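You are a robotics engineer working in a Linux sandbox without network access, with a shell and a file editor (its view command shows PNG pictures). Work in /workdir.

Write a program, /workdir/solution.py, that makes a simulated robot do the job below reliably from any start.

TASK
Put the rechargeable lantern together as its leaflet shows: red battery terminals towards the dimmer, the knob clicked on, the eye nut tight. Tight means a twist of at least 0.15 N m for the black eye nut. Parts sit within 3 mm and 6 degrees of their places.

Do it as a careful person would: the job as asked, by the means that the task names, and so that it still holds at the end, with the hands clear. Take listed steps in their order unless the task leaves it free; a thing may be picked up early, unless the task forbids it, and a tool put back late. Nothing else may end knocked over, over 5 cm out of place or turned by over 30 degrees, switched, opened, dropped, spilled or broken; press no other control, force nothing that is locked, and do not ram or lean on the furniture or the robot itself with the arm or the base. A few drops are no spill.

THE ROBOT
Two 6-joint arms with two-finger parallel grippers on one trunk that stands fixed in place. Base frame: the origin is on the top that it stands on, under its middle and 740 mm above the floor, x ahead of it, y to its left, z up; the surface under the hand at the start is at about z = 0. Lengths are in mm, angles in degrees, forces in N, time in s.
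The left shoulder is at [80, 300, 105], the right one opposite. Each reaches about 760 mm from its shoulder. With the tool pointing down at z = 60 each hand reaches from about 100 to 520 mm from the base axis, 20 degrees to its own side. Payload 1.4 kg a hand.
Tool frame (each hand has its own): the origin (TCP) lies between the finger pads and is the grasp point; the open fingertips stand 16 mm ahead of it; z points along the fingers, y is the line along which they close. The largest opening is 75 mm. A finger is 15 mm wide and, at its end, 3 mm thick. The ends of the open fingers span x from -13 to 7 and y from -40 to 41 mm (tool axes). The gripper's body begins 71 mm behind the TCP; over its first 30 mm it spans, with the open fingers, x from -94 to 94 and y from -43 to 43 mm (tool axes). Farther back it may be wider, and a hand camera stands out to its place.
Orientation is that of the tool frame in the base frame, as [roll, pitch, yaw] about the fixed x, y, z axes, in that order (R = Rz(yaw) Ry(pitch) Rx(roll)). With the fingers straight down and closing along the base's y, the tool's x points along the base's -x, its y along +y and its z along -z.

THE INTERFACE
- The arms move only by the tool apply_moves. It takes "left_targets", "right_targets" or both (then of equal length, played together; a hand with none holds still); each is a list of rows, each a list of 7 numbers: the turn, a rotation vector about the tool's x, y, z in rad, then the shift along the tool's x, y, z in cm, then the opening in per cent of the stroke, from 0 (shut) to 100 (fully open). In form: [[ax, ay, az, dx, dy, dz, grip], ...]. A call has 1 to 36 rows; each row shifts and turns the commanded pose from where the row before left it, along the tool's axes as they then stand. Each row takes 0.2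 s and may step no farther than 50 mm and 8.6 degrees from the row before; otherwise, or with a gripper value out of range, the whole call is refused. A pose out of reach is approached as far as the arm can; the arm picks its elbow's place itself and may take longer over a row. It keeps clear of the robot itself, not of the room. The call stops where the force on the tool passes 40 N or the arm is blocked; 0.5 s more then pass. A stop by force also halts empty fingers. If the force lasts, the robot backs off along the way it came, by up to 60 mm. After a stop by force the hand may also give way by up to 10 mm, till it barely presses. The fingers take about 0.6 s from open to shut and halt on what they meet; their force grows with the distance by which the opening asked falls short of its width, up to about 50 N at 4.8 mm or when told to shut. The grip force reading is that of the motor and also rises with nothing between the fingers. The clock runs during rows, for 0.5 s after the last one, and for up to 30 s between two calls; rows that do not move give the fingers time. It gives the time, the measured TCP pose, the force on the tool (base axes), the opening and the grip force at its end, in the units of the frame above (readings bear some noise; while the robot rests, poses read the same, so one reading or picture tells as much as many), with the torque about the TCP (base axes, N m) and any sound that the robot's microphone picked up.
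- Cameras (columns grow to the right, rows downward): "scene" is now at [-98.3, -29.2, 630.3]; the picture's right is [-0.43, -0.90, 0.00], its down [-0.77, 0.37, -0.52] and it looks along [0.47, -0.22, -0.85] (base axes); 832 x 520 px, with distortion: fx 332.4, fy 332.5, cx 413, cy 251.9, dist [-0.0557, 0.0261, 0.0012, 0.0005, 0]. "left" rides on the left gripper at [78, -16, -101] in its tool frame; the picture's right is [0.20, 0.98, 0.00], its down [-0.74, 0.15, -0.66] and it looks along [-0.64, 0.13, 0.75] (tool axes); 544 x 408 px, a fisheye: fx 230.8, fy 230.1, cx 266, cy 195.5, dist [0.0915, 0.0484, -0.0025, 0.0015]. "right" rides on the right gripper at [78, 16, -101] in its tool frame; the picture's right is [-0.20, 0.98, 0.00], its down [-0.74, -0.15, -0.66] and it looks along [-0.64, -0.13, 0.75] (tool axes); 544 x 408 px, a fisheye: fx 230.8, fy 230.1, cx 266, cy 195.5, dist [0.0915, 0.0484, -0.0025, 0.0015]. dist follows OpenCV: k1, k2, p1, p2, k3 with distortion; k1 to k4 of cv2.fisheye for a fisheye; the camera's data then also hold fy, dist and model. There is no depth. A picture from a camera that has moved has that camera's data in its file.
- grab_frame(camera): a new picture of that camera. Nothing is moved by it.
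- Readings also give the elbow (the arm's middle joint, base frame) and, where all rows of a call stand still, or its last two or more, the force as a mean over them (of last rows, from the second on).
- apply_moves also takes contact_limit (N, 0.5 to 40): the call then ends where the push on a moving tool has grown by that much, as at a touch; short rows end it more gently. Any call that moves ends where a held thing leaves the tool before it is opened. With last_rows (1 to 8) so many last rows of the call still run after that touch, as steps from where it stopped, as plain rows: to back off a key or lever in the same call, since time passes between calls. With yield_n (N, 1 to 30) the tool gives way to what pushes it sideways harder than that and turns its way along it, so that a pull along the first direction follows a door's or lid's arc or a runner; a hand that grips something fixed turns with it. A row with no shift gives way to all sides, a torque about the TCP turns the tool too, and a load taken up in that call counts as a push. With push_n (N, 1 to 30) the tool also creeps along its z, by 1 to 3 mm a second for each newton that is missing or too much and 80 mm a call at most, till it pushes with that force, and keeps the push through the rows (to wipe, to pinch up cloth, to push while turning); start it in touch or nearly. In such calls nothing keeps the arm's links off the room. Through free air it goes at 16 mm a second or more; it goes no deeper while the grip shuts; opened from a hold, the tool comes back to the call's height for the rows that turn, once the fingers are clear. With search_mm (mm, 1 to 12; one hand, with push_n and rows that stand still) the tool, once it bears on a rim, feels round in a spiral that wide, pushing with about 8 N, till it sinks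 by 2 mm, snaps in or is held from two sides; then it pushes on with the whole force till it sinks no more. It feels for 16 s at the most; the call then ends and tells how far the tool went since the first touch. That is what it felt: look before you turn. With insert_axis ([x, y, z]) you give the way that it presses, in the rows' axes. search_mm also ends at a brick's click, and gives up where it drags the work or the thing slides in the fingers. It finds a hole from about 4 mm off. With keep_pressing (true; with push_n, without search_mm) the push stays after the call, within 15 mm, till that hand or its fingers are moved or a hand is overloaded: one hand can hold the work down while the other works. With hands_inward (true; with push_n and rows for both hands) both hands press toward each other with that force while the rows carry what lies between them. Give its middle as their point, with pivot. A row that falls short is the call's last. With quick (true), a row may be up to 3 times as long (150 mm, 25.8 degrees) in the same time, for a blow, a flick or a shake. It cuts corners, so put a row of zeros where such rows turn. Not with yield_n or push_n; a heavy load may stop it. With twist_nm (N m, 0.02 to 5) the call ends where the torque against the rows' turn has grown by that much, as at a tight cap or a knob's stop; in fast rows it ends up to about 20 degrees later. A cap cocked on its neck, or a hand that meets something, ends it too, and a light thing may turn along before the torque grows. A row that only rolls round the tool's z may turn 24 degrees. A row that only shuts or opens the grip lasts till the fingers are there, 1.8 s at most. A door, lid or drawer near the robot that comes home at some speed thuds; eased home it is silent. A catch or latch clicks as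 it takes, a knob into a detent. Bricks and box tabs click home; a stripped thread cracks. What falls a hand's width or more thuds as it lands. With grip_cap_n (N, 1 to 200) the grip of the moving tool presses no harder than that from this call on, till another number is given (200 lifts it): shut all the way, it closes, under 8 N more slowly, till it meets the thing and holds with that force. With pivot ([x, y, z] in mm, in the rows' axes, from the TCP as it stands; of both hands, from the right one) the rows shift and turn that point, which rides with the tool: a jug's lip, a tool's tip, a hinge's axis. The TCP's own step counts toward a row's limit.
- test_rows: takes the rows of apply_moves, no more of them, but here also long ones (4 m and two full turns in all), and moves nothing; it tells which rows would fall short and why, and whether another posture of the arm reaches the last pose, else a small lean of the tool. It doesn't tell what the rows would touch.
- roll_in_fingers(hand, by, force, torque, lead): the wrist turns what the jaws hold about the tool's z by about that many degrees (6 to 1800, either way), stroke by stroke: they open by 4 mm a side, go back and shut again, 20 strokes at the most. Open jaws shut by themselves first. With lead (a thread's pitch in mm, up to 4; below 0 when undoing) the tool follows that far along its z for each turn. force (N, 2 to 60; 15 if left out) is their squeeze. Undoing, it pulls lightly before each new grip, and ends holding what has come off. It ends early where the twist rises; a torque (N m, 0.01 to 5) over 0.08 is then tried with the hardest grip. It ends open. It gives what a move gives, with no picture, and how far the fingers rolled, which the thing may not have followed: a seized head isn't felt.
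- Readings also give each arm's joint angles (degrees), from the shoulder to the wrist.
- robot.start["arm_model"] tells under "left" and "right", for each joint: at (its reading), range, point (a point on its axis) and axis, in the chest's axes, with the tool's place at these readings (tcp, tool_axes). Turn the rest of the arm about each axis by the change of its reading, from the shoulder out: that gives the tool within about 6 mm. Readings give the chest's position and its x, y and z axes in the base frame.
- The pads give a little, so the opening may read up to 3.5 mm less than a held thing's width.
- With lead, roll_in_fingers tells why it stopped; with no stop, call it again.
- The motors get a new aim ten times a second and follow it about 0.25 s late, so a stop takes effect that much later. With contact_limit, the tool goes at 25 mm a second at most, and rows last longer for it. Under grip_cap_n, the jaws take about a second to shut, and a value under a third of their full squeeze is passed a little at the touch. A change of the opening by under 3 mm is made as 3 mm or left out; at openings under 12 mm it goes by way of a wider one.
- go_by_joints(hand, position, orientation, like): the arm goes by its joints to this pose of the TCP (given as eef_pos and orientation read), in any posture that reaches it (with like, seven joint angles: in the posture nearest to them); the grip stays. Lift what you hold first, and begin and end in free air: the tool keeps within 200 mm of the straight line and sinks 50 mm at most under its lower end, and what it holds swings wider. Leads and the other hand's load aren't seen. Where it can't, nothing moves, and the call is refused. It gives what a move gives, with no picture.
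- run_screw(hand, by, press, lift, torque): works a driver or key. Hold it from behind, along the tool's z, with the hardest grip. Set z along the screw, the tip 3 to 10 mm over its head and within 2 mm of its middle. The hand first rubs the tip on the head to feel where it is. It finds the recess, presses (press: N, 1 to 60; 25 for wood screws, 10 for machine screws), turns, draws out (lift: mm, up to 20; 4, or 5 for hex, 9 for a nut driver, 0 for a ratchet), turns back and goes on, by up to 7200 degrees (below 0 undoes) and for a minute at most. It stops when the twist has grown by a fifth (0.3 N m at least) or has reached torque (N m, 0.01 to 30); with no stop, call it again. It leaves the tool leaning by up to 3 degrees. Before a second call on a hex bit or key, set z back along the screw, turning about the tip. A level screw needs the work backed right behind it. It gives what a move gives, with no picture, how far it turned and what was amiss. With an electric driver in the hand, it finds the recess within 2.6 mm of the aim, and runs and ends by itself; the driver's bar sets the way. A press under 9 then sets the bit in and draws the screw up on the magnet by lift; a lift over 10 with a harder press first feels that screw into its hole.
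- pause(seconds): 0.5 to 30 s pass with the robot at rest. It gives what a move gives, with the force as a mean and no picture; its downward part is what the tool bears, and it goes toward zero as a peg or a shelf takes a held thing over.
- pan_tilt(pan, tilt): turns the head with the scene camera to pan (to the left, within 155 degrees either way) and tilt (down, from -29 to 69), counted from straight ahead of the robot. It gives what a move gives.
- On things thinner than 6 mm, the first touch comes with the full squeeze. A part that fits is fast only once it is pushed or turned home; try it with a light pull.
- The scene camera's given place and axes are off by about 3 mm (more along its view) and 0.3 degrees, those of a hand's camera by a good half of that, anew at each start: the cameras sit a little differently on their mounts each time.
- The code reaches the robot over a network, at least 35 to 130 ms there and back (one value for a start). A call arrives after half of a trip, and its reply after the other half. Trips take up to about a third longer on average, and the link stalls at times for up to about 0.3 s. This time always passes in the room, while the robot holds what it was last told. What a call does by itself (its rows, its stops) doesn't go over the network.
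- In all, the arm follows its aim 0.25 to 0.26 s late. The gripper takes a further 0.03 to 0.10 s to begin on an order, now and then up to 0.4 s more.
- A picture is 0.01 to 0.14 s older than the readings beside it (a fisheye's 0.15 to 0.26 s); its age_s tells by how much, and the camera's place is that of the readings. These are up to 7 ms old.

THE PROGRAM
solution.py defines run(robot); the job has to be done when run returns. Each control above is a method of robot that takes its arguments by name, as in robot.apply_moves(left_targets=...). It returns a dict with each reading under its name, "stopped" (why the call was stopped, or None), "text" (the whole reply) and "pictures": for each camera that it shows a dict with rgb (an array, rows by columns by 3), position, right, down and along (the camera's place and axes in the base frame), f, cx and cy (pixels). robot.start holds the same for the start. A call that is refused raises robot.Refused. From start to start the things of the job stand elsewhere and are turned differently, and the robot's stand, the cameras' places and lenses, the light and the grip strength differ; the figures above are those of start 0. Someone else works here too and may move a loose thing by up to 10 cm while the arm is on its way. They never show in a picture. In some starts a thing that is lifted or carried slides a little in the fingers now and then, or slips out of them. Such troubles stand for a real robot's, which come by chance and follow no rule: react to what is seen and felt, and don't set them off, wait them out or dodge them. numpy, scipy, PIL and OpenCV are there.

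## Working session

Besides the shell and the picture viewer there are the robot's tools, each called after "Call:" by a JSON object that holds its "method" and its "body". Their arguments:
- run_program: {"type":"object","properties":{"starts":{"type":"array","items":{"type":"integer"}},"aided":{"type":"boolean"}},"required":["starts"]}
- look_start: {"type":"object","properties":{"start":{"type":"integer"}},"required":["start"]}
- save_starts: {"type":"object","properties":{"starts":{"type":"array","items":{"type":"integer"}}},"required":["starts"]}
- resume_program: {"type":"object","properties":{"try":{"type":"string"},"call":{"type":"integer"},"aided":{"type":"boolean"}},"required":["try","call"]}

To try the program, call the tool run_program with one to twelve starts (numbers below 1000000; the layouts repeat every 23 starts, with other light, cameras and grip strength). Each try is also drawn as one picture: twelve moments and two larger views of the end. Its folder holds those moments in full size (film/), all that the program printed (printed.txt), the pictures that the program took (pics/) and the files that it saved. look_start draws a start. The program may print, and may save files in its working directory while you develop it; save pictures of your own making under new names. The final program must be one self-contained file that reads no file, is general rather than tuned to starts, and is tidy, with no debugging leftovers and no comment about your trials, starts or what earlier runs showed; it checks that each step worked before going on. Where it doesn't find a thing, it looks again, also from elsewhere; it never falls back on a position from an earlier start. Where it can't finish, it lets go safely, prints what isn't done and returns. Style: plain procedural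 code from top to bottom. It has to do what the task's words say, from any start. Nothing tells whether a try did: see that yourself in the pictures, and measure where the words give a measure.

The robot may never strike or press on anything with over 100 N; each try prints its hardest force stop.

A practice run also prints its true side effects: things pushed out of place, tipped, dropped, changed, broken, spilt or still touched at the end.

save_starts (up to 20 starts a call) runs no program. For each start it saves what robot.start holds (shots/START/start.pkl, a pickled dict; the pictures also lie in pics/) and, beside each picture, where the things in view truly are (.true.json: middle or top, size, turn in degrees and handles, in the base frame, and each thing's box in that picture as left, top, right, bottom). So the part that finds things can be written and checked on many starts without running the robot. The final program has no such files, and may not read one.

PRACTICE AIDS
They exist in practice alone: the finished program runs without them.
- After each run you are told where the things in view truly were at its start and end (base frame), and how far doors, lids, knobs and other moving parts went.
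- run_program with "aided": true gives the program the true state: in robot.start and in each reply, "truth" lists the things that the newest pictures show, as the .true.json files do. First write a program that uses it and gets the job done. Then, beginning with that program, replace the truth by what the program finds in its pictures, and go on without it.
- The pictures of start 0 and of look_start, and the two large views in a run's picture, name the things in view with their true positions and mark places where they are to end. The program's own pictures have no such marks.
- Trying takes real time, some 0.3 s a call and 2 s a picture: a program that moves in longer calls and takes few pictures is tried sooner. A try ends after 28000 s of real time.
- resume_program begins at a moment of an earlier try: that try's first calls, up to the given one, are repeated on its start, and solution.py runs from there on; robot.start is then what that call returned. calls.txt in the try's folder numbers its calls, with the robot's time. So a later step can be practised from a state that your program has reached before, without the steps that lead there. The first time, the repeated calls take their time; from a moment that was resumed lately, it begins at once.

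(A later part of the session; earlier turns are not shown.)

```bash
cd /workdir/dev; cat src/40_estimate.py
```

```text
# ---------------------------------------------------------------- where the parts and the hands truly are

# One Kalman filter holds each part's pose error and each arm's errors: six steady joint offsets,
# six that change with the posture, and the camera's place on the hand.
SLOTS = {hand: np.arange(18) + 18 * index for index, hand in enumerate(HANDS)}
SLOTS.update({name: np.arange(6) + 36 + 6 * index for index, name in enumerate(PARTS)})
UNKNOWNS = 36 + 6 * len(PARTS)
POSTURE_SPREAD = .2
ARM_SPREAD = np.r_[[2.] * 6, [POSTURE_SPREAD] * 6, [1.8] * 3, [.25] * 3]
SEATED_SPREAD = np.array([.6, .6, 1, .5, .5, 2])
BACKLASH = np.array([.15, .04, .02, .04, .02, .04])  # degrees by which a link trails its motor's reading

covariance = np.zeros((UNKNOWNS, UNKNOWNS))
arms = {}    # per hand: joints, finger gap, errors, camera mount, command
things = {}  # per part: what it is on (a hand, the base, or None for the table), its pose on that, if its turn is known


def located(name, change=np.zeros(UNKNOWNS)):
    """The pose of a part, or of a hand as its camera has it, with the unknowns changed by so much."""
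    own = change[..., SLOTS[name]]
    if name in HANDS:
        errors = arms[name]["errors"] + own
        return tool_pose(name, arms[name]["joints"] + errors[..., :6] + errors[..., 6:12]) @ twist(errors[..., 12:])
    pose, parent = things[name]["pose"] @ twist(own), things[name]["on"]
    return located(parent, change) @ pose if parent else pose


def offsets(hand):
    return arms[hand]["errors"][:6] + arms[hand]["errors"][6:12]


def true_joints(hand):
    return arms[hand]["joints"] + offsets(hand)


def true_tool(hand):
    return tool_pose(hand, true_joints(hand))


def note_joints(hand, tool):
    """Takes a new reading, which the links trail; the offsets that depend on the posture fade as the arm travels."""
    read, slots = arm_joints(hand, tool), SLOTS[hand][6:12]
    joints = np.clip(arms[hand]["trail"], read - BACKLASH, read + BACKLASH)
    kept = np.exp(-max(0, abs(joints - arms[hand]["joints"]).max() - .1) / 60)
    arms[hand].update(joints=joints, trail=joints)
    arms[hand]["errors"][6:12] *= kept
    covariance[slots] *= kept
    covariance[:, slots] *= kept
    covariance[slots, slots] += POSTURE_SPREAD ** 2 * (1 - kept ** 2)


def doubt(name, spread):
    covariance[SLOTS[name], SLOTS[name]] += np.square(spread)


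def assume(name, parent, pose, spread):
    """Starts a part's estimate anew."""
    things[name] = {"turn known": False, "seen by": (), **things.get(name, {}), "on": parent, "pose": pose}
    covariance[SLOTS[name]] = covariance[:, SLOTS[name]] = 0
    doubt(name, spread)


def assume_on_table(name, pose, spread, turn_spread):
    up = abs(pose[Z, :3])
    assume(name, None, pose, np.r_[spread * (1 - up) + .1, turn_spread * up + .1])


def respin(name, degrees):
    """Turns a part's estimate about its own axis, and takes that turn as roughly known."""
    slots, spin = SLOTS[name], np.kron(np.eye(2), turn(Z, -degrees)[:3, :3])
    spin[5] = 0
    covariance[slots] = spin @ covariance[slots]
    covariance[:, slots] = covariance[:, slots] @ spin.T
    doubt(name, [0, 0, 0, 0, 0, 6])
    things[name].update({"pose": things[name]["pose"] @ turn(Z, degrees), "turn known": True})


def parts_on(parent):
    return [name for name, thing in things.items() if thing["on"] == parent]


def carried_with(name):
    """The parts that count as one body with the base, once the deck hides its inside."""
    return [part for part in parts_on(name) if KIND[part] != "battery"] if "deck" in parts_on(name) else []


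def shape_of(name):
    """The shape to fit, with its seams."""
    def own(part):
        detailed = KIND[part] in DETAILED and things[part]["turn known"] and not carried_with(part)
        return (DETAILED if detailed else PLAIN)[KIND[part]]

    shapes = [own(name)] + [(*posed(things[part]["pose"], own(part)), own(part)[2]) for part in carried_with(name)]
    firsts = np.cumsum([0] + [len(shape[0]) for shape in shapes])
    return *join(*shapes), np.concatenate([shape[2] + [first, 0, first] for shape, first in zip(shapes, firsts)])


def whole_shape(name):
    return join(PLAIN[KIND[name]], *[posed(things[part]["pose"], PLAIN[KIND[part]]) for part in parts_on(name)])


def middle(name):
    return moved(located(name), np.array([[0, 0, min(HEIGHT[name], 60) / 2]]))[0]


def camera_pose(picture):
    return np.r_[np.c_[picture["right"], picture["down"], picture["along"], picture["position"]], [[0, 0, 0, 1]]]


def hand_view(hand, picture):
    """A hand camera's picture with its colour classes, and where neither fingers nor load hide the scene."""
    arm = arms[hand]
    arm["trail"] = picture.get("joints", arm["joints"])
    note_joints(hand, camera_pose(picture) @ inv(arm["mount"]))
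    view = {**picture, **colour_classes(hand, picture["rgb"])}
    view.update(camera=hand, joints=arm["joints"], pose=located(hand) @ arm["mount"])
    view["hand"] = posed(inv(view["pose"]) @ true_tool(hand), hand_shape(arm["gap"]))
    load = [posed(inv(view["pose"]) @ located(name), whole_shape(name)) for name in parts_on(hand)]
    view["clear"] = cv2.blur(np.float32(render(view, join(view["hand"], *load)[0])[0] < 0), (5, 5))
    return view


def neighbours(view, name):
    """The shapes, in the camera's frame, that may hide a part or show behind it."""
    def cone(part):
        centre = moved(inv(view["pose"]) @ located(part), np.array([[0, 0, HEIGHT[part] / 2]]))[0]
        return centre / norm(centre), np.arcsin(min(1, np.hypot(RADIUS[part], HEIGHT[part] / 2) / norm(centre)))

    axis, width = cone(name)
    others = [part for part in things if part not in [name, *carried_with(name)]]
    near = [part for part in others if np.arccos(min(1, cone(part)[0] @ axis)) < width + cone(part)[1]]
    return [view["hand"]] + [posed(inv(view["pose"]) @ located(part), PLAIN[KIND[part]]) for part in near]


def expected(view, name, change):
    """A part's pose in the camera's frame, how that follows the unknowns, and its covariance."""
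    changes = change + np.r_[np.zeros((1, UNKNOWNS)), 1e-3 * np.eye(UNKNOWNS)]
    local = inv(located(view["camera"], changes) @ arms[view["camera"]]["mount"]) @ located(name, changes)
    slope = untwist(inv(local[0]) @ local[1:]).T / 1e-3
    ray = inv(local[0])[:3, 3]
    size = max(RADIUS[name], HEIGHT[name] / 2)
    shape_error = block_diag(np.eye(3) * (.1 + norm(ray) / 1500) ** 2 + np.outer(ray, ray) * (.15 / size) ** 2,
                             np.eye(3) * (.1 + 12 / size) ** 2)
    return local[0], slope, slope @ covariance @ slope.T + shape_error


def robust_step(rows, off, sure, reach, prior, ahead, step):
    """The change that best closes the gaps to the edges found, heeding those less that disagree; and what it then knows."""
    for width in np.geomspace(reach, max(.5, reach / 3), 6):
        weight = sure / (1 + ((off - rows @ step) / width) ** 2) ** 2 / max(.6, width / 2) ** 2
        knowledge = rows.T @ (rows * weight[:, None]) + prior
        step = np.linalg.solve(knowledge, rows.T @ (off * weight) - prior @ ahead)
    return step, knowledge


def align_camera(hand, picture):
    """Measures how a camera sits on its hand by the outline of the open fingers."""
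    def seen(errors, along):
        edge = np.array([np.interp(along, range(len(FINGER_OUTLINE)), column) for column in FINGER_OUTLINE.T]).T
        points = np.concatenate([(edge + [0, arms[hand]["gap"] / 2, 0]) * [1, side, 1] for side in (1, -1)])
        return pixels(view, moved(inv(twist(errors) @ arms[hand]["mount"]), points))

    view, errors = {**picture, **colour_classes(hand, picture["rgb"])}, np.zeros(6)
    along = grid(range(len(FINGER_OUTLINE) - 1), np.arange(.1, 1, .1)).sum(1)
    sides = np.tile([[PAINT["steel"]], [PAINT["table"]]], 2 * len(along))
    for reach in (9, 6, 4, 2.5, 1.5):
        uv = seen(errors, along)
        tangent = (seen(errors, along + 1e-3) - uv) * np.repeat([1, -1], len(along))[:, None]
        outward = tangent[:, ::-1] * [-1, 1] / norm(tangent, axis=1, keepdims=True)
        off, sure = find_edges(view, uv, outward, sides, reach)
        rows = ((seen(errors + 1e-3 * np.eye(6), along) - uv) * outward).sum(2).T / 1e-3
        step, knowledge = robust_step(rows, off, sure, reach, np.diag(ARM_SPREAD[12:] ** -2), errors, np.zeros(6))
        errors = errors + step
    if np.mean((abs(off - rows @ step) < .7) & (sure > .25)) > .65:
        slots = SLOTS[hand][12:]
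        arms[hand]["errors"][12:] = errors
        covariance[np.ix_(slots, slots)] = inv(knowledge) + np.diag([.4, .4, .4, .05, .05, .05]) ** 2


def fit(view, name, guess, reach):
    """Draws a part's edges onto the picture's, from a guess in the camera's frame; None if too few show."""
    shape, others = shape_of(name), neighbours(view, name)
    local, change, bias = guess, np.zeros(UNKNOWNS), 0
    nudges = twist(1e-3 * np.eye(6))
    for reach in np.geomspace(reach, 1.5, 3 + int(reach / 2.5)):
        pose, slope, spread = expected(view, name, change)
        ahead = slope @ change + untwist(inv(pose) @ local)
        points, outward, sides, rim = outline(view, shape, local, others)
        if len(points) < 12:
            return None
        uv = pixels(view, moved(local, points))
        off, sure = find_edges(view, uv, outward, sides, reach)
        rows = np.c_[((pixels(view, moved(local @ nudges, points)) - uv) * outward).sum(2).T / 1e-3, rim]
        prior = block_diag(inv(spread), 1 / .25 ** 2)
        step, knowledge = robust_step(rows, off, sure, reach, prior, np.r_[ahead, 0], np.r_[np.zeros(6), bias])
        local, bias, ahead = local @ twist(step[:6]), step[6], ahead + step[:6]
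        gain = covariance @ slope.T @ inv(spread)
        change = gain @ ahead
    plain = COLOUR[sides[0]] != COLOUR[sides[1]]
    agrees = (abs(off - rows @ step) < 1.2) & (sure > .25)
    return {"local": local, "change": change, "learnt": gain @ (spread - inv(knowledge)[:6, :6]) @ gain.T,
            "surprise": ahead @ inv(spread) @ ahead, "quality": (agrees & plain).sum() / (plain.sum() + 6)}


def merit(result):
    return result["quality"] - result["surprise"] / 150 if result else 0


def accept(view, result):
    covariance[:] -= (result["learnt"] + result["learnt"].T) / 2
    for hand in HANDS:
        arms[hand]["errors"] += result["change"][SLOTS[hand]]
    for name, thing in things.items():
        thing["pose"] = thing["pose"] @ twist(result["change"][SLOTS[name]])
    view["pose"] = located(view["camera"]) @ arms[view["camera"]]["mount"]


def marked_turn(view, name, local):
    """By how much the base or the deck must turn for its marks to lie where they show; None if another turn may fit too."""
    turns, score, hidden = np.arange(-180, 180, 1.5), 0, 0
    if inv(local)[Z, 3] < (.55 if name == "deck" or parts_on(name) else .76) * norm(local[:3, 3]):
        return None
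    for part in carried_with(name) or [name] + parts_on(name):
        pose = local @ turn(Z, turns) @ inv(located(name)) @ located(part)
        for colour, *place in MARKS.get(KIND[part], ()):
            uv = pixels(view, moved(pose, place + grid([-2, 0, 2], [-2, 0, 2], [0])))
            score = score + (sample(view[colour], uv) * sample(view["clear"], uv)).mean(1) ** .5
            hidden = np.maximum(hidden, 1 - sample(view["clear"], uv).mean(1))
    best = score.argmax()
    rival = (score + .6 * hidden)[abs((turns - turns[best] + 180) % 360 - 180) > 30].max()
    return turns[best] if score[best] > max(.9, rival + .2) else None


def taken_places(name):
    return [(located(part)[:3, 3], .8 * RADIUS[part]) for part in parts_on(None) if part != name and things[part]["seen by"]]


def sight(view, name, far=False):
    """Finds a part on the table in a hand's picture, near its expected place or far round it."""
    local, _, spread = expected(view, name, np.zeros(UNKNOWNS))
    reach = 130 if far else 4 + 3 * np.sqrt(np.trace(spread[:3, :3]))
    boxy, turns = name in BOXY, (0,)
    if boxy:
        turns = np.arange(0, 360, 20) if far or not things[name]["turn known"] else (-8, 0, 8)
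    step = max(1.5, min(RADIUS[name] / 5, reach / 3), reach / 28)
    score, pose = match(view, whole_shape(name), MAIN_COLOUR[name], located(name), reach, step, turns, taken_places(name))
    if score < .3:
        return False
    guess, before = inv(view["pose"]) @ pose, (dict(things[name]), covariance.copy())
    pixel_reach = np.clip(3 + np.radians(np.sqrt(np.trace(spread[3:, 3:]))) * HEIGHT[name] * view["f"] / norm(local[:3, 3]), 4, 16)
    # A part may have been moved since another camera saw it, so no single one settles the arm's bearings.
    if view["camera"] not in things[name]["seen by"]:
        doubt(name, norm((pose - located(name))[:3, 3]) * np.array([1, 1, 0, 0, 0, 0]))
    if boxy and not things[name]["turn known"]:
        respin(name, heading(inv(located(name)) @ pose))
    result = None if far else fit(view, name, guess, pixel_reach)
    # What surprises has been moved; where that does not explain it either, the arm is not where it was thought to be.
    if far or result and result["surprise"] > 30:
        things[name]["turn known"] &= boxy or bool(norm((pose - located(name))[:3, 3]) < 8)
        assume_on_table(name, pose, 15, 10)
        result = fit(view, name, guess, pixel_reach)
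    if result and result["surprise"] > 30 and result["quality"] > .8:
        doubt(view["camera"], ARM_SPREAD * (np.arange(18) < 6))
        result = fit(view, name, guess, pixel_reach)
    if result and name in DETAILS and not (parts_on(name) and things[name]["turn known"]):
        degrees = marked_turn(view, name, result["local"])
        if degrees is not None and (abs(degrees) > 10 or not things[name]["turn known"]):
            respin(name, degrees)
            result = fit(view, name, result["local"] @ turn(Z, degrees), 3)
    if not result or result["quality"] < .5 or result["surprise"] > 40:
        things[name], covariance[:] = before
        return False
    accept(view, result)
    things[name]["seen by"] = {view["camera"], *things[name]["seen by"]}
    room["clutter"] = [piece for piece in room["clutter"] if distance(middle(name), [piece]) > 0]
    return True


def refine(view, name, reach=4):
    """Fits a part that is held or already in place, from where it is expected."""
    result = fit(view, name, inv(view["pose"]) @ located(name), reach)
    if not result or result["quality"] < .45 or result["surprise"] > 30:
        return False
    accept(view, result)
    return True


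def sits(view, name):
    """Whether a part on the base shows within the allowed play of its place."""
    before = covariance.copy()
    doubt(name, [1.5, 1.5, 2, 2.5, 2.5, 2.5])
    result = fit(view, name, inv(view["pose"]) @ located(name), 6)
    covariance[:] = before
    if merit(result) < (.72 if name in BOXY else .45):
        return False
    error = result["change"][SLOTS[name]]
    return norm(error[:3]) < 3 and norm(error[3:5]) < 6


def in_view(view, name):
    centre = moved(inv(view["pose"]), middle(name)[None])
    return norm(centre) < 360 and centre[0, Z] > .55 * norm(centre) and sample(view["clear"], pixels(view, centre))[0] > .5
```

```bash
cd /workdir/dev; cat src/70_motion.py
```

```text
# ---------------------------------------------------------------- moving the arms

STIFFNESS = np.array([80., 80, 80, 10, 10, 10])  # N m per radian
FRICTION = np.array([.4, .64, .5, .38, .42, .35])  # degrees by which a joint trails its command

link = {"heard": ""}  # the robot, its last reply, and the sounds since they were last asked for


def read_pose(reply, hand):
    pose = shift(*reply[hand + "_eef_pos"])
    pose[:3, :3] = Rotation.from_euler("xyz", reply[hand + "_orientation"], degrees=True).as_matrix()
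    return pose


def connect(robot):
    link.update(robot=robot, reply=robot.start)
    for hand in HANDS:
        tool, gap = read_pose(robot.start, hand), robot.start[hand + "_finger_gap"]
        joints = arm_joints(hand, tool)
        arms[hand] = {"joints": joints, "trail": joints, "gap": gap, "command": tool, "opening": min(100, gap / .75),
                      "lead": np.array([-FRICTION, FRICTION]), "errors": np.zeros(18), "calibrated": False, "barred": [],
                      "in step": True, "mount": inv(tool) @ camera_pose(robot.start["pictures"][hand])}
        doubt(hand, ARM_SPREAD)
        align_camera(hand, robot.start["pictures"][hand])


def ask(control, **arguments):
    try:
        return getattr(link["robot"], control)(**arguments)
    except link["robot"].Refused as refusal:
        raise Trouble(f"the robot refused {control}: {refusal}")


def call(control, **arguments):
    reply = link["reply"] = ask(control, **arguments)
    for hand in HANDS:
        note_joints(hand, read_pose(reply, hand))
        arms[hand]["gap"] = reply[hand + "_finger_gap"]
    link["heard"] += str(reply.get("heard") or "")
    return reply


def picture(camera):
    return ask("grab_frame", camera=camera)["pictures"][camera]


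def commanded(hand):
    return arm_joints(hand, arms[hand]["command"])


def rows_through(hand, poses):
    steps = untwist(inv(poses[:-1]) @ poses[1:])
    rows = np.c_[np.radians(steps[:, 3:]), steps[:, :3] / 10, np.full(len(steps), arms[hand]["opening"])]
    return {hand + "_targets": rows.tolist()}


def falls_short(hand, poses, reply):
    """Whether the robot says that a row is out of its reach; the first such posture is barred from now on."""
    row = re.search(r"(?:out of reach|would fall short).*?row (\d+)", reply["text"])
    if row:
        arms[hand]["barred"].append(arm_joints(hand, poses[int(row[1])]) + offsets(hand))
    return bool(row)


def passable(hand, path):
    """Asks the robot whether the arm can go through these true joint angles."""
    joints = path[np.int32(np.linspace(0, len(path) - 1, 36))] - offsets(hand)
    poses = np.r_[[arms[hand]["command"]], tool_pose(hand, joints.clip(JOINT_LOW + .2, JOINT_HIGH - .2))]
    return not falls_short(hand, poses, ask("test_rows", **rows_through(hand, poses)))


def play(hand, joints, **options):
    """Commands these joint angles row by row; returns whether the robot went through them all."""
    arm, poses = arms[hand], [arms[hand]["command"]]
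    for before, after in zip([commanded(hand), *joints], joints):
        after = np.clip(after, JOINT_LOW + .2, JOINT_HIGH - .2)
        step = untwist(inv(poses[-1]) @ tool_pose(hand, after))
        pieces = 1 + int(max(norm(step[:3]) / 40, norm(step[3:]) / 7))
        poses += list(tool_pose(hand, np.linspace(before, after, pieces + 1)[1:]))
    for first in range(0, len(poses) - 1, 36):
        chunk = np.array(poses[first:first + 37])
        for row in arm_joints(hand, chunk):
            arm["trail"] = np.clip(arm["trail"], row - arm["lead"][1] - .4, row - arm["lead"][0] + .4)
        reply = call("apply_moves", **rows_through(hand, chunk), **options)
        if falls_short(hand, chunk, reply) or reply["stopped"]:
            for side in HANDS:
                lead = 0 if reply["stopped"] else arms[side]["lead"].mean(0)
                arms[side].update({"command": tool_pose(side, arm_joints(side, read_pose(reply, side)) + lead), "in step": False})
            if reply["stopped"] and "left the tool" not in reply["stopped"]:
                arm["barred"].append(true_joints(hand))
            return False
        arm["command"] = chunk[-1]
    return True


def fall_in(hand):
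    """Tells the robot outright which pose an arm is to hold, since a call that ended early leaves that unsure."""
    pose = arms[hand]["command"]
    angles = Rotation.from_matrix(pose[:3, :3]).as_euler("xyz", degrees=True)
    with contextlib.suppress(Trouble):
        reply = call("go_by_joints", hand=hand, position=pose[:3, 3].tolist(), orientation=angles.tolist(),
                     like=link["reply"][hand + "_joint angles"])
        arms[hand]["in step"] = not reply["stopped"]


def set_gap(hand, gap, **options):
    arms[hand]["opening"] = float(np.clip(gap / .75, 0, 100))
    play(hand, [commanded(hand)] * (7 if options else 2), **options)


def follow(hand, path, free=True):
    """Takes the arm through true joint angles, leading each joint by its friction, which free moves measure."""
    arm, commands = arms[hand], []
    start = at = arm["joints"]
    lead, way = commanded(hand) - at, np.zeros(6)
    for goal in np.array(path) - offsets(hand):
        moving = abs(goal - at) > .025
        way, at = np.where(moving, np.sign(goal - at), way), np.where(moving, goal, at)
        lead = np.where(way == 0, lead, np.where(way > 0, arm["lead"][1], arm["lead"][0]))
        commands.append(at + lead)
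    if not play(hand, commands + commands[-1:]):
        raise Trouble(f"the {hand} hand was stopped: {link['reply']['stopped'] or 'out of reach'}")
    if free:
        arm["in step"] &= abs(at - arm["joints"]).max() < 2.5
        missed = ((at - arm["joints"]) * abs(way)).clip(-1, 1)
        shared = np.where(abs(at - start) > 3, 1, .35)
        arm["lead"] += missed * [np.where(way < 0, .9, shared), np.where(way > 0, .9, shared)]
        width = np.clip(arm["lead"][1] - arm["lead"][0], FRICTION, 4 * FRICTION)
        arm["lead"] = arm["lead"].mean(0).clip(-2.5, 2.5) + np.array([-width, width]) / 2


def eased(count):
    share = np.arange(1, count + 1) / count
    return share * share * (3 - 2 * share)


def travel(hand, goal, descent=0):
    """Takes the arm to a posture from which the tool can then go straight down by so much."""
    onward = arm_joints(hand, shift(z=np.linspace(0, -descent, 2 + int(descent / 3))) @ tool_pose(hand, goal))
    if not arms[hand]["in step"]:
        fall_in(hand)
    for _ in range(3):
        path = joint_path(route(hand, goal), .25)
        if passable(hand, np.r_[path[::4], onward]):
            rows = 4 + len(path) // (13 if parts_on(hand) else 17)
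            return follow(hand, path[np.int32(np.round(eased(rows) * (len(path) - 1)))])
        if abs(onward - arms[hand]["barred"][-1]).max(1).min() < 2:
            break
    raise Trouble(f"the {hand} arm would meet the robot")


def line_to(hand, start, goal, step=6):
    """The joint angles along a straight line of the tool."""
    way = untwist(inv(start) @ goal)
    shares = eased(1 + int(1.5 * max(norm(way[:3]), 3 * norm(way[3:])) / step))
    joints = arm_joints(hand, start @ twist(shares[:, None] * way))
    if joint_room(joints - offsets(hand)).min() < -1.5:
        raise Trouble(f"the {hand} hand cannot reach that far")
    return joints


def glide(hand, goal, step=9, free=True):
    follow(hand, line_to(hand, true_tool(hand), goal, step), free)


def reachable(hand, path):
    """As much of a path as the arm can follow."""
    return path[:np.append(joint_room(path - offsets(hand)) > -1.5, False).argmin()]


def lift(hand, height, free=True):
    """Takes the hand straight up by so much, or as far as it reaches."""
    path = reachable(hand, arm_joints(hand, shift(z=height * eased(1 + int(height / 6))) @ true_tool(hand)))
    if len(path):
        follow(hand, path, free)


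def settle(hand, goal, within, point=(0, 0, 10)):
    """Brings a point of the tool to within so much of where it has to be."""
    for moves in range(4):
        error = untwist(inv(goal @ shift(*point)) @ true_tool(hand) @ shift(*point))
        if norm(error[:3]) < within and norm(error[3:]) < .25 + within / 2:
            return
        if moves > 1 and norm(error[:3]) > 8 or moves and "leant on" in link["reply"]["text"]:
            arms[hand]["barred"].append(true_joints(hand))
            raise Trouble(f"something is in the {hand} hand's way")
        glide(hand, goal)


def strain(hand, joints, newtons):
    """How far the commands must run ahead of these postures for the pads to press straight down."""
    heights = (tool_pose(hand, joints[..., None, :] + np.r_[np.zeros((1, 6)), 1e-3 * np.eye(6)]) @ shift(*PAD))[..., Z, 3]
    return -newtons * np.degrees(np.degrees(heights[..., 1:] - heights[..., :1])) / STIFFNESS


def press_along(hand, path, newtons, **options):
    """Takes the arm through true joint angles while it presses down; returns whether it went all the way."""
    way, lead = (np.gradient(path, axis=0) / .1).clip(-1, 1), arms[hand]["lead"]
    commands = path - offsets(hand) + lead.mean(0) + way * (lead[1] - lead[0]) / 2 + strain(hand, path, newtons)
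    return play(hand, commands, **options)


def relax(hand):
    play(hand, np.linspace(commanded(hand), arms[hand]["joints"] + arms[hand]["lead"].mean(0), 4)[1:])
```

```bash
cd /workdir/dev; cat src/60_plan.py
```

```text
# ---------------------------------------------------------------- planning

YAWS = np.arange(0, 360, 10)
TILTS = np.arange(-60, 41, 5)
PAD = np.array([2., 0, 10])
# The ways to hold each kind: height of the fingertips, shift along y, width, the tool's yaws (None for any), a rating.
GRIPS = {
    "base": [(118, 0, 5.8, None, 0)],
    "battery": [(17, 0, 22, (90, 270), 0), (17, 10, 22, (90, 270), -4), (17, -10, 22, (90, 270), -4), (21, 0, 50, (0, 180), -2)],
    "dimmer": [(17, 0, 16, (0, 180), 0), (17, 0, 30, (90, 270), 0), (26.5, 0, 13.5, None, -24)],
    "deck": [(25, 0, 27, None, 0)],
    "knob": [(3.5, 0, 16.8, None, 0)],
    "reflector": [(.6, 0, 44, None, 0)],
    "column": [(42, 0, 23.4, None, 0)],
    "globe": [(64, 0, 50, None, 0)],
    "hood": [(17.5, 0, 28, None, 0)],
    "nut": [(2.5, 0, 28, None, 0)]}
# The turns of a part that leave it the same.
SYMMETRY = {kind: YAWS for kind in GRIPS} | {"base": [0], "battery": [0], "dimmer": [0, 180], "deck": [0]}
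# How far above its seat a part begins its way down, and where the fingers may let go.
LEAD_IN = {name: ROD_TOP + 5 - seat[Z, 3] for name, seat in SEAT.items()}
LEAD_IN.update({"first battery": 45, "second battery": 45, "dimmer": 45, "knob": 28, "nut": 25})
LET_GO = {name: 0 for name in PARTS} | {"reflector": 8.5}
# The heights at which a kind can be held from any side, and how far it may lean when let go and still come to stand.
WAISTS = {"battery": (10, 17, 25), "dimmer": (12, 19), "knob": (5, 10), "column": (16, 32, 48), "globe": (22, 42, 62), "nut": (7, 10)}
MOST_LEAN = {"battery": 12, "dimmer": 8, "knob": 20, "column": 3, "globe": 5, "nut": 25}
TABLE_LIFTS = (0, 14, 32, 55)
NUT_STROKE = 120
BEST, EASY = 38, 20  # the ratings of a move in the open, and of one that leaves some room to spare


@functools.cache
def grips_of(kind):
    """The tool's poses in a part's frame, by way, tilt and yaw; the width of each way; and a rating."""
    tool = pointing_down(YAWS, TILTS[:, None])
    drop = -(moved(tool, np.array([(-3, 0, 16), (7.5, 0, 16)]) - PAD)[..., Z]).min(-1)
    poses = np.array([shift(0, along, tips + drop) @ tool @ shift(*-PAD) for tips, along, *_ in GRIPS[kind]])
    allowed = np.array([np.where(np.isin(YAWS, YAWS if yaws is None else yaws), rating, -np.inf) for *_, yaws, rating in GRIPS[kind]])
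    return poses, [way[2] for way in GRIPS[kind]], allowed[:, None] - .12 * abs(TILTS + 5)[:, None] - ramp(abs(TILTS), 30, 60)[:, None] * 8


def wide_gap(width):
    return min(75, width + 13)


def raised(tools, heights):
    """These poses of the tool so much higher up; for the first bit it moves along the faces of its fingers."""
    heights, across = np.asarray(heights, float), tools[..., :3, Y]
    aside = -np.minimum(heights, 25) * across[..., Z] / (1 - across[..., Z] ** 2).clip(.4)
    return shift(aside * across[..., X], aside * across[..., Y], heights) @ tools


def reach_error(hand, places, ideal):
    return abs(norm(places[..., :2] - shoulder(hand)[:2], axis=-1) - ideal)


def overreach(hand, places):
    """How far these places are beyond where an arm is stiff enough, and how far on the other arm's side."""
    return (reach_error(hand, places, 0) - 420).clip(0) + (SIDE[hand] * places[..., Y] - 30).clip(0)


def rate_path(hand, tools, lifts, gap, solids, own=(), slack=0):
    """How well the arm can lower the tool to each of these poses; -inf where it cannot."""
    joints = arm_joints(hand, raised(tools[..., None, :, :], lifts))
    spare = joint_room(joints - offsets(hand)).min(-1)
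    rating = np.full(spare.shape, -np.inf)
    able = (spare > 3 - slack) & (abs(np.diff(joints, axis=-2)).max((-1, -2)) < 50)
    if able.any():
        near, low = (value.min(-1) for value in clearance(hand, joints[able], gap, solids, idle=PARKED))
        inner = nearness(hand, joints[able], gap, own).min(-1) if own else 9
        value = 1.5 * np.minimum(near, 14) + np.minimum(spare[able], 9) + 2 * np.minimum(inner, 4)
        rating[able] = np.where((near > 3 - slack) & (low > -1.5 - slack) & (inner > -.8 - slack), value, -np.inf)
    return rating - .1 * overreach(hand, tools[..., :3, 3])


def rate_on_table(hand, name, pose, tools, width):
    """The rating of picking a part up from a pose, or of setting it down there."""
    solids = obstacles(name, *parts_on(name))
    return rate_path(hand, pose @ tools, TABLE_LIFTS, wide_gap(width), solids, part_solids(name, pose))


def rate_seating(hand, name, base, tools, width, slack=0):
    """The rating of lowering a part into its seat."""
    before = list(PARTS)[:list(PARTS).index(name)]
    own = [piece for part in before for piece in part_solids(part, base @ SEAT[part])]
    lifts = np.linspace(LET_GO[name], LEAD_IN[name], 2 + int(LEAD_IN[name] / 28))
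    solids = obstacles(name, *before, *parts_on("base")) + part_solids("base", base)[-1:]
    solids += part_solids("knob", base @ SEAT["knob"]) * ("knob" in before)
    turns, gap = ((0, NUT_STROKE / 2, -NUT_STROKE / 2), width + 9) if name == "nut" else ((0,), width + 5)
    seats = base @ SEAT[name] @ turn(Z, turns)
    return np.min([rate_path(hand, seat @ tools, lifts, gap, solids, own, slack) for seat in seats], 0)


def table_ratings(hand, name, pose):
    poses, widths, _ = grips_of(KIND[name])
    return np.array([rate_on_table(hand, name, pose, tools, width) for tools, width in zip(poses, widths)])


def seat_ratings(hand, name, base, slack=0):
    """The rating of each grip for seating a part, in the best of the turns that leave it the same."""
    poses, widths, rating = grips_of(KIND[name])
    seating = np.full(rating.shape, -np.inf)
    for way, width in enumerate(widths):
        allowed = np.isfinite(rating[way])
        seating[way][allowed] = rate_seating(hand, name, base, poses[way][allowed], width, slack)
    return rating + np.max([np.roll(seating, degrees // 10, -1) for degrees in SYMMETRY[KIND[name]]], 0)


def free_spots(name, centre, margin):
    """Places on the table with room for a part, the roomiest and nearest to centre first."""
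    places = grid(np.arange(0, 620, 20.), np.arange(-760, 760, 20.), [5])
    space = distance(places, ROBOT_SOLIDS + obstacles(name, *parts_on(name))) - RADIUS[name]
    rating = np.minimum(space, 2.5 * margin) - .25 * centre(places)
    rating[(space < margin) | (table_margin(places) < RADIUS[name] + 40)] = -np.inf
    spots = []
    for index in np.argsort(-rating)[:np.isfinite(rating).sum()]:
        if len(spots) < 10 and all(norm(places[index, :2] - spot[:2, 3]) > 50 for spot in spots):
            spots.append(shift(*places[index, :2]))
    return spots


def best_grip(name, ratings):
    """The best rating, and its grip as the tool's pose in the part's frame and the row of GRIPS."""
    index = np.unravel_index(ratings.argmax(), ratings.shape)
    return ratings[index], (grips_of(KIND[name])[0][index], GRIPS[KIND[name]][index[0]])


def ways_to(name, picks, spot):
    """For each turn of a part at a spot, the best (rating, hand, grip) that brings it there from its pick."""
    ways = [(-np.inf, None, None)] * len(YAWS)
    for hand, pick in picks.items():
        if np.isfinite(pick).any():
            put = table_ratings(hand, name, spot)
            for step in range(len(YAWS)):
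                rating, grip = best_grip(name, pick + np.roll(put, -step, -1))
                ways[step] = max(ways[step], (rating, hand, grip), key=lambda way: way[0])
    return ways


def pick_ratings(name):
    return {hand: table_ratings(hand, name, located(name)) + grips_of(KIND[name])[2] for hand in HANDS}


def best_seating(name):
    return max(seat_ratings(hand, name, located("base")).max() for hand in HANDS)


def plan_part(name, relay_cost):
    """The next move of a part as (hand, grip, goal): into its seat if goal is None, else to a handier spot."""
    picks, plans, slack = pick_ratings(name), [], 2 * (best_seating(name) < EASY / 2)
    seats = {hand: seat_ratings(hand, name, located("base"), slack) for hand in HANDS}
    first, last = (max(HANDS, key=lambda hand: ratings[hand].max()) for ratings in (picks, seats))
    if not np.isfinite(seats[last].max()):
        raise Trouble(f"no hand can reach the seat of the {name}")
    for hand in HANDS:
        rating, grip = best_grip(name, picks[hand] - grips_of(KIND[name])[2].clip(-99) + seats[hand])
        plans.append((rating - 6 * (not arms[hand]["calibrated"]), hand, grip, None))

    def remoteness(places):
        return reach_error(last, places, 320) + overreach(first, places) + .25 * norm(places - located(name)[:3, 3], axis=1)

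    for spot in free_spots(name, remoteness, 22):
        if max(plan[0] for plan in plans) > seats[last].max() + BEST - relay_cost - 8 * (len(plans) > 2):
            break
        onward = table_ratings(last, name, spot)
        for step, (rating, hand, grip) in enumerate(ways_to(name, picks, spot)):
            second = (np.roll(onward, -step, -1) + seats[last]).max()
            plans.append((second + min(0, rating - 62) - relay_cost, hand, grip, spot @ turn(Z, YAWS[step])))
    rating, *plan = max(plans, key=lambda plan: plan[0])
    return plan if np.isfinite(rating) else plan_righting(name)


def plan_landing(hand, name, tools, gap, ratings, slack=0):
    """The best (rating, tool, goal) for setting down a part held in one of these ways: upright, or else on its side."""
    leans = np.r_[np.linspace(-1, 1, 7) * (MOST_LEAN[KIND[name]] + 2 * slack), -90, 90] if KIND[name] in WAISTS else np.zeros(1)
    lies = grounded(name, twist(leans[:, None, None] * np.c_[np.zeros((len(tools), 3)), tools[:, :3, Y]]) @ shift(z=-HEIGHT[name] / 2))
    ratings = np.where(lowest(hand, lies @ tools, gap) > -1.5 - slack, ratings - 2 * abs(leans)[:, None], -np.inf)
    lean, way = np.unravel_index(np.argsort(-ratings, axis=None)[:min(150, np.isfinite(ratings).sum())], ratings.shape)
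    here, best = located(name)[:3, 3], (-np.inf, None, None)
    spots = free_spots(name, lambda places: reach_error(hand, places, 340) + .25 * norm(places - here, axis=1), 18 + HEIGHT[name] / 3)
    for spot in spots[:6] if len(way) else ():
        goals = spot @ turn(Z, YAWS[:, None]) @ lies[lean, way]
        # What lies with its top towards the shoulder is the easiest to stand up next.
        inward = goals[..., :2, Z] @ (shoulder(hand) - spot[:3, 3])[:2] / 25
        total = ratings[lean, way] + inward + rate_path(hand, goals @ tools[way], TABLE_LIFTS, gap, obstacles(name), slack=slack)
        yaw, choice = np.unravel_index(total.argmax(), total.shape)
        best = max(best, (total.max(), tools[way[choice]], goals[yaw, choice]), key=lambda landing: landing[0])
    return best


def plan_rest(hand, name):
    """A free place and turn in which a hand can set down what it holds."""
    goal = plan_landing(hand, name, inv(held_pose(hand, name))[None], arms[hand]["gap"] + 7, 0, 2.5)[2]
    if goal is None:
        raise Trouble(f"there is no room to set the {name} down")
    return goal


def grips_from_above(name):
    """For each way to hold a part, all the tool's poses in its frame that come from above as it lies now."""
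    poses, _, rating = grips_of(KIND[name])
    for way, upright, allowed in zip(GRIPS[KIND[name]], poses, np.isfinite(rating)):
        _, along, width, yaws, _ = way
        heights = WAISTS.get(KIND[name], []) if yaws or name not in BOXY else []
        height, yaw, tilt = grid(heights, yaws or YAWS, np.arange(-180, 180, 5)).T
        tools = np.r_[upright[allowed], shift(0, along, height) @ pointing_down(yaw, tilt) @ shift(*-PAD)]
        up = (located(name) @ tools)[:, Z]
        yield way, tools[(up[:, Z] < -.45) & (abs(up[:, Y]) < .75)]


def way_out(name):
    """How far a part has to be lifted before it can be carried off."""
    on_rod = name in fallen and norm((middle(name) - middle("base"))[:2]) < 10
    return max(TABLE_LIFTS[-1], on_rod * (ROD_TOP + 8 - (located(name) - grounded(name, located(name)))[Z, 3]))


def plan_righting(name):
    """The move (hand, grip, goal) that stands a fallen part up on the table, or turns it over on its way there."""
    foreign = obstacles(*PARTS)
    own, lifts = obstacles(name)[len(foreign):], np.linspace(0, 1, 5) ** 1.5 * way_out(name)
    plans = []
    for slack, narrower in ((0, 0), (1, 5), (2.5, 8)):
        for hand in HANDS:
            for way, tools in grips_from_above(name):
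                gap, poses = wide_gap(way[2]), located(name) @ tools
                ratings = rate_path(hand, poses, lifts, gap - narrower, foreign, own, slack) + way[4] - 25 * abs(poses[:, Z, Y])
                able = np.argsort(-ratings)[:min(250, np.isfinite(ratings).sum())]
                if len(able):
                    rating, tool, goal = plan_landing(hand, name, tools[able], gap, ratings[able])
                    plans.append((rating - 20 * (not arms[hand]["calibrated"]), hand, (tool, way), goal))
        if any(np.isfinite(plan[0]) for plan in plans):
            return max(plans, key=lambda plan: plan[0])[1:]
    raise Trouble(f"the {name} cannot be gripped where it has fallen")


def workability(base):
    """How well the hardest of the parts still to come can be seated on a base at this pose."""
    hand, worst = min(HANDS, key=lambda hand: reach_error(hand, base[:3, 3], 320)), np.inf
    for name in ("deck", "nut", "reflector", "column", "knob", "dimmer", "first battery", "second battery"):
        if name not in parts_on("base") and worst > -np.inf:
            worst = min(worst, seat_ratings(hand, name, base).max())
    return worst


def plan_base():
    """The move (hand, grip, goal) that brings the base to where all seats are in easy reach, or None if it is there."""
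    here = located("base")
    best, plan = workability(here) + 10, None
    if best > 10 + EASY:
        return None
    picks = pick_ratings("base")

    def remoteness(places):
        return np.min([reach_error(hand, places, 320) + 90 * (not arms[hand]["calibrated"]) for hand in HANDS], 0) \
            + .2 * norm(places - here[:3, 3], axis=1)

    for spot in free_spots("base", remoteness, 15):
        ways = ways_to("base", picks, spot)
        steps = [step for step in np.argsort(abs((YAWS - heading(here) + 180) % 360 - 180)) if ways[step][0] > 40]
        for step in steps[:9:4]:
            rating = workability(spot @ turn(Z, YAWS[step]))
            if rating > best:
                best, plan = rating, (*ways[step][1:], spot @ turn(Z, YAWS[step]))
        if best > EASY + 5:
            break
    return plan


def joint_path(knots, step):
    lengths = np.r_[0, np.cumsum(abs(np.diff(knots, axis=0) * [1, 1, .8, .5, .5, .4]).max(1) + 1e-6)]
    along = np.linspace(0, lengths[-1], 2 + int(lengths[-1] / step))
    return np.array([np.interp(along, lengths, column) for column in np.transpose(knots)]).T


def held_pose(hand, name):
    return inv(true_tool(hand)) @ located(name)


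def route(hand, goal):
    """The knots of a way in joint space that keeps hand and load high, clear of things and about level."""
    start, gap, held = true_joints(hand), arms[hand]["gap"], parts_on(hand)
    load = load_balls(held[0], held_pose(hand, held[0])) if held else NO_LOAD
    upright = inv(true_tool(hand))[:3, Z]
    solids = obstacles()
    least = np.minimum(np.minimum(*clearance(hand, np.array([start, goal]), gap, solids, load)) - 1, 8)

    def costs(choices, step):
        paths = [joint_path(np.array([start, *vias, goal]), step) for vias in choices]
        joints = np.concatenate(paths)
        near, low = clearance(hand, joints, gap, solids, load)
        need = np.minimum(8, np.minimum(*[end + .7 * abs(joints - at).max(1) for end, at in zip(least, (start, goal))]))
        lean = np.degrees(np.arccos((tool_pose(hand, joints)[:, Z, :3] @ upright).clip(-1, 1))) * bool(held)
        cost = 1 + 6 * ramp(near, 45, 0) ** 2 + 1.5 * ramp(low, 110, 20) + (lean / (10 if "base" in held else 25)) ** 2
        cost += 300 * (joint_room(joints - offsets(hand)) < -2)
        cost += 300 * (np.minimum(near, low) < need) * (1 + (need - np.minimum(near, low)) / 20)
        pieces = np.split(cost, np.cumsum([len(path) for path in paths])[:-1])
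        return np.array([(piece.mean() * norm(np.diff(path, axis=0), axis=1).sum(), piece.max()) for piece, path in zip(pieces, paths)])

    straight = np.array([.7 * start + .3 * goal, .3 * start + .7 * goal])
    if costs([straight], .7)[0, 1] < (300 if abs(goal - start).max() < 12 else 2.5):
        return np.array([start, goal])
    lifted = [np.array([start, goal]) + [0, -a, -b, c, 0, 0] for a, b, c in grid([0, 12, 30], [0, 15], [0, 20])]
    for step, spread, rounds in ((3, 12, 4), (1.5, 30, 8), (1.5, 60, 12)):
        choices = np.array([straight] + lifted)
        for attempt in range(rounds):
            choices = choices.clip(JOINT_LOW + 2 + offsets(hand), JOINT_HIGH - 2 + offsets(hand))
            best = choices[costs(choices, step)[:, 0].argmin()]
            choices = best + dice.normal(size=(16, 2, 6)) * np.linspace(0, spread * (1 - attempt / rounds), 16)[:, None, None]
        if costs([best], .7)[0, 1] < 300:
            return np.array([start, *best, goal])
    arms[hand]["barred"].append(goal)
    raise Trouble(f"no free way for the {hand} hand")


def viewpoints(hand, target, avoid, slant):
    """Postures from which the hand's camera looks down on a place, the best first."""
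    yaw, tilt, away = grid(np.arange(0, 360, 15), [-55, -40, -25, -12, 0, 12, 25], [80, 120, 170]).T
    joints = arm_joints(hand, shift(*target) @ pointing_down(yaw, tilt) @ shift(-12, 0, -away))
    able = joint_room(joints - offsets(hand)) > 4
    if not able.any():
        return []
    joints, tilt, away = joints[able], tilt[able], away[able]
    near = np.minimum(*clearance(hand, joints, arms[hand]["gap"], obstacles()))
    rating = np.minimum(near, 50) - .5 * abs(tilt - slant) - .1 * away - .12 * abs(joints - true_joints(hand)).max(1)
    for earlier in avoid:
        rating -= 40 * ramp(norm(joints - earlier, axis=1), 110, 0)
    order = np.argsort(-rating)
    return list(joints[order[near[order] > (16 if arms[hand]["calibrated"] else 32)]])
```

```bash
cd /workdir/dev; cat src/80_look.py src/90_run.py; cat cal.py
```

```text
# ---------------------------------------------------------------- looking

def sweep(pans):
    views = []
    for pan in pans:
        call("pan_tilt", pan=pan, tilt=56)
        views.append(scene_view(picture("scene")))
    find_room(views)
    return views


def park(hand, swing=PARKED[0], lean=PARKED[1]):
    """Folds an arm up high, swung about that far inward from straight ahead."""
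    postures = grid(np.arange(-140, 31, 10.), [-50, -35, -15, 10, 25], [50, 70, 90], [80], [90], [0])
    postures = postures[joint_room(postures) > 4]
    near, low = clearance(hand, postures, 75, obstacles())
    out = norm(tool_pose(hand, postures)[:, :2, 3] - shoulder(hand)[:2], axis=1)
    rating = 2 * np.minimum(near, 50) + np.minimum(low, 210) - .2 * out - abs(postures[:, :2] - [swing, lean]) @ [1, 3]
    for posture in postures[np.argsort(-rating)[:4]]:
        if abs(posture - true_joints(hand)).max() < 6:
            return
        try:
            return travel(hand, posture)
        except Trouble:
            continue


def survey(names, found=()):
    """Finds parts with the head camera, with the arms held now this way and now that; returns those that never show."""
    views, found = [], list(found)
    for attempt, (swing, lean) in enumerate([(-120, 10), (-10, 25), (-70, -50), (20, -35)]):
        for hand in HANDS:
            park(hand, swing, lean)
        views = views[-3:] + sweep((-50, 0, 50) if attempt < 2 else (-85, -30, 25, 80))
        found += [find for view in views[3 * (attempt > 0):] for find in candidates(view, names)]
        missing = choose_parts(found, names)
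        if not missing:
            break
    find_clutter(views)
    return missing


def look_round(view, name):
    """Fits what a picture shows besides the named part."""
    for part in sorted(parts_on(None), key=lambda part: -RADIUS[part]):
        if part not in (name, things[name]["on"], *fallen) and in_view(view, part):
            (refine if part == "base" and name in fallen else sight)(view, part)
    for part in parts_on("base"):
        if part != name and in_view(view, part) and not carried_with("base"):
            refine(view, part)


def look(hand, name):
    """Takes a picture and fits the named part and others near by; returns whether that one showed."""
    view, body = hand_view(hand, picture(hand)), things[name]["on"] or name
    if name in fallen:
        shown = refine(view, name, 7)
    else:
        shown = sight(view, body) or body == "base" and refine(view, body, 6) or sight(view, body, far=True)
    if name != body:
        shown = sits(view, name)
        if shown:
            refine(view, name, 5)
    look_round(view, name)
    return shown


def visit(hand, target, visited, slant=0):
    """Takes the hand's camera to a new side of a place."""
    for posture in viewpoints(hand, target, visited, slant)[:3]:
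        try:
            travel(hand, posture)
            break
        except Trouble:
            continue
    visited.append(true_joints(hand))


def examine(hand, name):
    """Looks at a part from above: from several sides if the arm is new or the part's turn is not plain."""
    visited, sightings = [], 0
    needed = 1 if arms[hand]["calibrated"] else 5
    while len(visited) < needed + 3:
        visit(hand, middle(name), visited)
        sightings += look(hand, name)
        if sightings >= needed and (things[name]["turn known"] or len(SYMMETRY[KIND[name]]) > 2):
            arms[hand]["calibrated"] = True
            return True
    return False


def calibrate(hand):
    """Calibrates an arm on a large part in easy reach."""
    if not arms[hand]["calibrated"]:
        examine(hand, min(set(parts_on(None)) - fallen, key=lambda part: reach_error(hand, middle(part), 320) - RADIUS[part]))


def support(hand, views, name, guess):
    """Takes up a guess at where a part is; returns how well its edges and colours then fit these views."""
    assume(name, *guess)
    colours = agreement(views, strewn(name, 1000), located(name)[None], middle(name))[0]
    anew = (hand_view(hand, view) for view in views)
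    return min(colours, .05 + colours / 5) + np.mean([merit(fit(view, name, inv(view["pose"]) @ located(name), 5)) for view in anew])


def best_guess(hand, name):
    """Looks round where a part was, three slanted views at a time; returns the last views and how the part lies in them, if it shows."""
    proud = 2.5 * (name in ("knob", "nut"))
    seated = "base", shift(z=proud) @ SEAT[name], SEATED_SPREAD + proud * np.eye(6)[Z]
    aims, visited, views = [middle(name)], [], []
    for last in (False, False, True):
        for _ in range(3):
            visit(hand, aims[-1], visited, -25)
            views.append(hand_view(hand, picture(hand)))
            look_round(views[-1], name)
            weigh_pixels(views[-1], name)
        places = likely_places(views, name, aims[0])
        guesses = [seated] + [(None, lie_of(views[-3:], name, place), [2, 2, 2, 4, 4, 4]) for place in places]
        scores = [support(hand, views[-3:], name, guess) + .12 * (guess is seated) for guess in guesses]
        guess = guesses[np.argmax(scores)] if max(scores) > .62 else None
        assume(name, *(guess or guesses[1]))
        aims.append(middle(name) if guess else max(places, key=lambda place: norm(place - aims, axis=1).min() > 40))
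        if last or guess and norm(aims[-1] - aims[-2]) < 60:
            return views[-3:], guess


def search(hand, name):
    """Finds out how a part lies that may have fallen: in its seat, upright on the table or askew; returns whether it showed."""
    before = things[name]["on"], things[name]["pose"], SEATED_SPREAD
    fallen.add(name)
    assume(name, None, located(name), SEATED_SPREAD)
    calibrate(hand)
    views, guess = best_guess(hand, name)
    assume(name, *(guess or before))
    if guess:
        for view in views:
            refine(hand_view(hand, view), name, 5)
        things[name].update({"seen by": {hand}, "turn known": name in parts_on("base")})
    pose = located(name)
    standing = guess and on_table(name, pose) and pose[Z, Z] > .99
    if standing:
        assume_on_table(name, shift(*pose[:2, 3]) @ turn(Z, heading(pose)), 2, 5)
    if standing or things[name]["on"]:
        fallen.remove(name)
    return bool(guess)
# ---------------------------------------------------------------- the job

relays = []  # the parts that were set down on the way to their seats
redone = []  # the parts that were taken off their seats again


def nearest_hand(name):
    return min(HANDS, key=lambda hand: reach_error(hand, located(name)[:3, 3], 0) - 150 * arms[hand]["calibrated"])


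def loose_parts():
    return [name for name in list(PARTS)[1:] if name not in parts_on("base")]


def locate(name):
    """Makes sure of a part's pose with a hand's camera, searching the table anew if it is not where it was."""
    for searches in range(5):
        if searches or name not in things:
            survey(loose_parts() + ["base"] * (not parts_on("base")))
        if name in fallen and name not in things:
            assume_on_table(name, located("base") @ SEAT[name], 30, 1)
        if name in things:
            hand = nearest_hand(name)
            park(other_hand(hand))
            if name not in fallen and examine(hand, name):
                return
            if name != "base" and things[name]["seen by"]:
                fallen.add(name)
            if name in fallen and search(hand, name) and (name in fallen or things[name]["on"] or examine(hand, name)):
                return
            mistakes.append((KIND[name], located(name)))
        if searches and name != "base":
            fallen.add(name)
    raise Stuck(f"the {name} does not show")


def take(name, plan):
    """Picks a part up as planned; returns False if the plan has to be made anew."""
    hand, grip, _ = plan
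    park(other_hand(hand))
    if arms[hand]["calibrated"]:
        return pick(hand, name, grip)
    if name in fallen or not examine(hand, name):
        calibrate(hand)
    return False


def place_base():
    """Moves the base to where all its seats are in easy reach; returns whether it stands there."""
    locate("base")
    plan = plan_base() if relays.count("base") < 3 and "column" not in parts_on("base") else None
    if plan and take("base", plan):
        put_down(plan[0], "base", plan[2])
        relays.append("base")
    return plan is None


def mount(hand, name):
    """Seats a held part, lets go and checks that it sits."""
    pose = seat(hand, name)
    let_go(hand)
    assume(name, "base", pose, SEATED_SPREAD)
    doubt("base", NUDGE)
    lift(hand, LEAD_IN[name] - LET_GO[name])
    visit(hand, middle(name), [], -15)
    if not (look(hand, name) or redone.count(name) < 2 and search(hand, name)):
        print(f"The {name} went down into its seat, but does not show there plainly.")
    if name not in parts_on("base"):
        redone.append(name)
        raise Trouble(f"the {name} does not sit right")


def place_part(name):
    """Makes the next move with a part; returns whether it is now in its seat and fast."""
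    if not things["base"]["turn known"]:
        locate("base")
    if name not in parts_on("base"):
        if best_seating(name) < EASY / 2 and not place_base():
            return False
        locate(name)
    if name not in parts_on("base"):
        hand, _, goal = plan = plan_righting(name) if name in fallen else plan_part(name, 10 + 14 * relays.count(name))
        if not take(name, plan):
            return False
        if goal is not None:
            put_down(hand, name, plan_rest(hand, name) if name in fallen else goal)
            relays.append(name)
            return False
        mount(hand, name)
    if name == "knob" and not clicked():
        press_knob()
    if name == "nut":
        tighten()
    return True


def recover():
    """After a mishap: lifts the hands clear, and sets down what they still hold."""
    for hand in HANDS:
        relax(hand)
        for name in parts_on(hand):
            if lost_hold(hand):
                plumb = grid(*located(name)[:2, 3:], range(0, 170, 5))
                things.pop(name)
                assume_on_table(name, shift(*plumb[np.argmax(distance(plumb, obstacles()) > 0)]), 30, 1)
                fallen.update({name} - {"base"})
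        if not parts_on(hand) and not arms[hand]["opening"]:
            let_go(hand)
        back_off(hand)
        for name in parts_on(hand):
            put_down(hand, name, plan_rest(hand, name))


def persist(step, *arguments):
    """Repeats a step until it says that it is done, recovering from its mishaps."""
    for hand in HANDS:
        arms[hand]["barred"].clear()
    shaken = False
    for _ in range(18):
        try:
            if shaken:
                recover()
            shaken = False
            if step(*arguments):
                return
        except Trouble as trouble:
            print(f"Trying again: {trouble}.")
            shaken = True
    raise Stuck("there were too many mishaps")


def withdraw():
    """Leaves the hands empty and clear, as well as that can be done."""
    for _ in range(3):
        try:
            recover()
            break
        except Trouble as trouble:
            print(f"While letting go: {trouble}.")
    for hand in HANDS:
        park(hand)


def run(robot):
    connect(robot)
    to_do = list(PARTS)[1:]
    try:
        found = [find for view in sweep((-50, 0, 50)) for find in candidates(view, PARTS)]
        choose_parts(found, list(PARTS))
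        survey(list(PARTS), found)
        persist(place_base)
        while to_do:
            persist(place_part, to_do[0])
            to_do.pop(0)
        print("The lantern is together.")
    except (Trouble, Stuck) as trouble:
        print(f"Stopped, as {trouble}. Not done: {', '.join(to_do)}.")
    withdraw()
from ov import *
import ov
# replay the first looks of each run with the present code
for d in sorted(glob.glob('/workdir/runs/02[345]_*')):
    if not os.path.exists(d+'/dev.pkl.gz'): continue
    D=load(d); G=[c for c in grabs(d) if c[2]['camera']!='scene'][:6]
    if not G: continue
    h=G[0][2]['camera']; restore(G[0][3]['state']); tr={}
    for c in G:
        if c[2]['camera']!=h: break
        cam,p,s=pic(d,c[0]); p['joints']=s['arms'][h]['joints']; arms[h]['gap']=s['arms'][h]['gap']
        v=hand_view(h,p); sight(v,'base') or sight(v,'base',far=True); look_round(v,'base')
    for n,k,kw,c in D['calls'][:G[-1][0]]:
        for t in c.get('truth') or []: tr[TRUE.get(t['name'])]=t['centre']
    print(d[-3:],h[0],'old',D['end']['arms'][h]['errors'][:6].round(1),'new',arms[h]['errors'][:6].round(1),'base err',(located('base')[:2,3]-tr['base'][:2]).round(),sum(bool(t['seen by']) for t in things.values()),'other',D['end']['arms'][other_hand(h)]['errors'][:6].round(1))
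    ov._c.clear()
```

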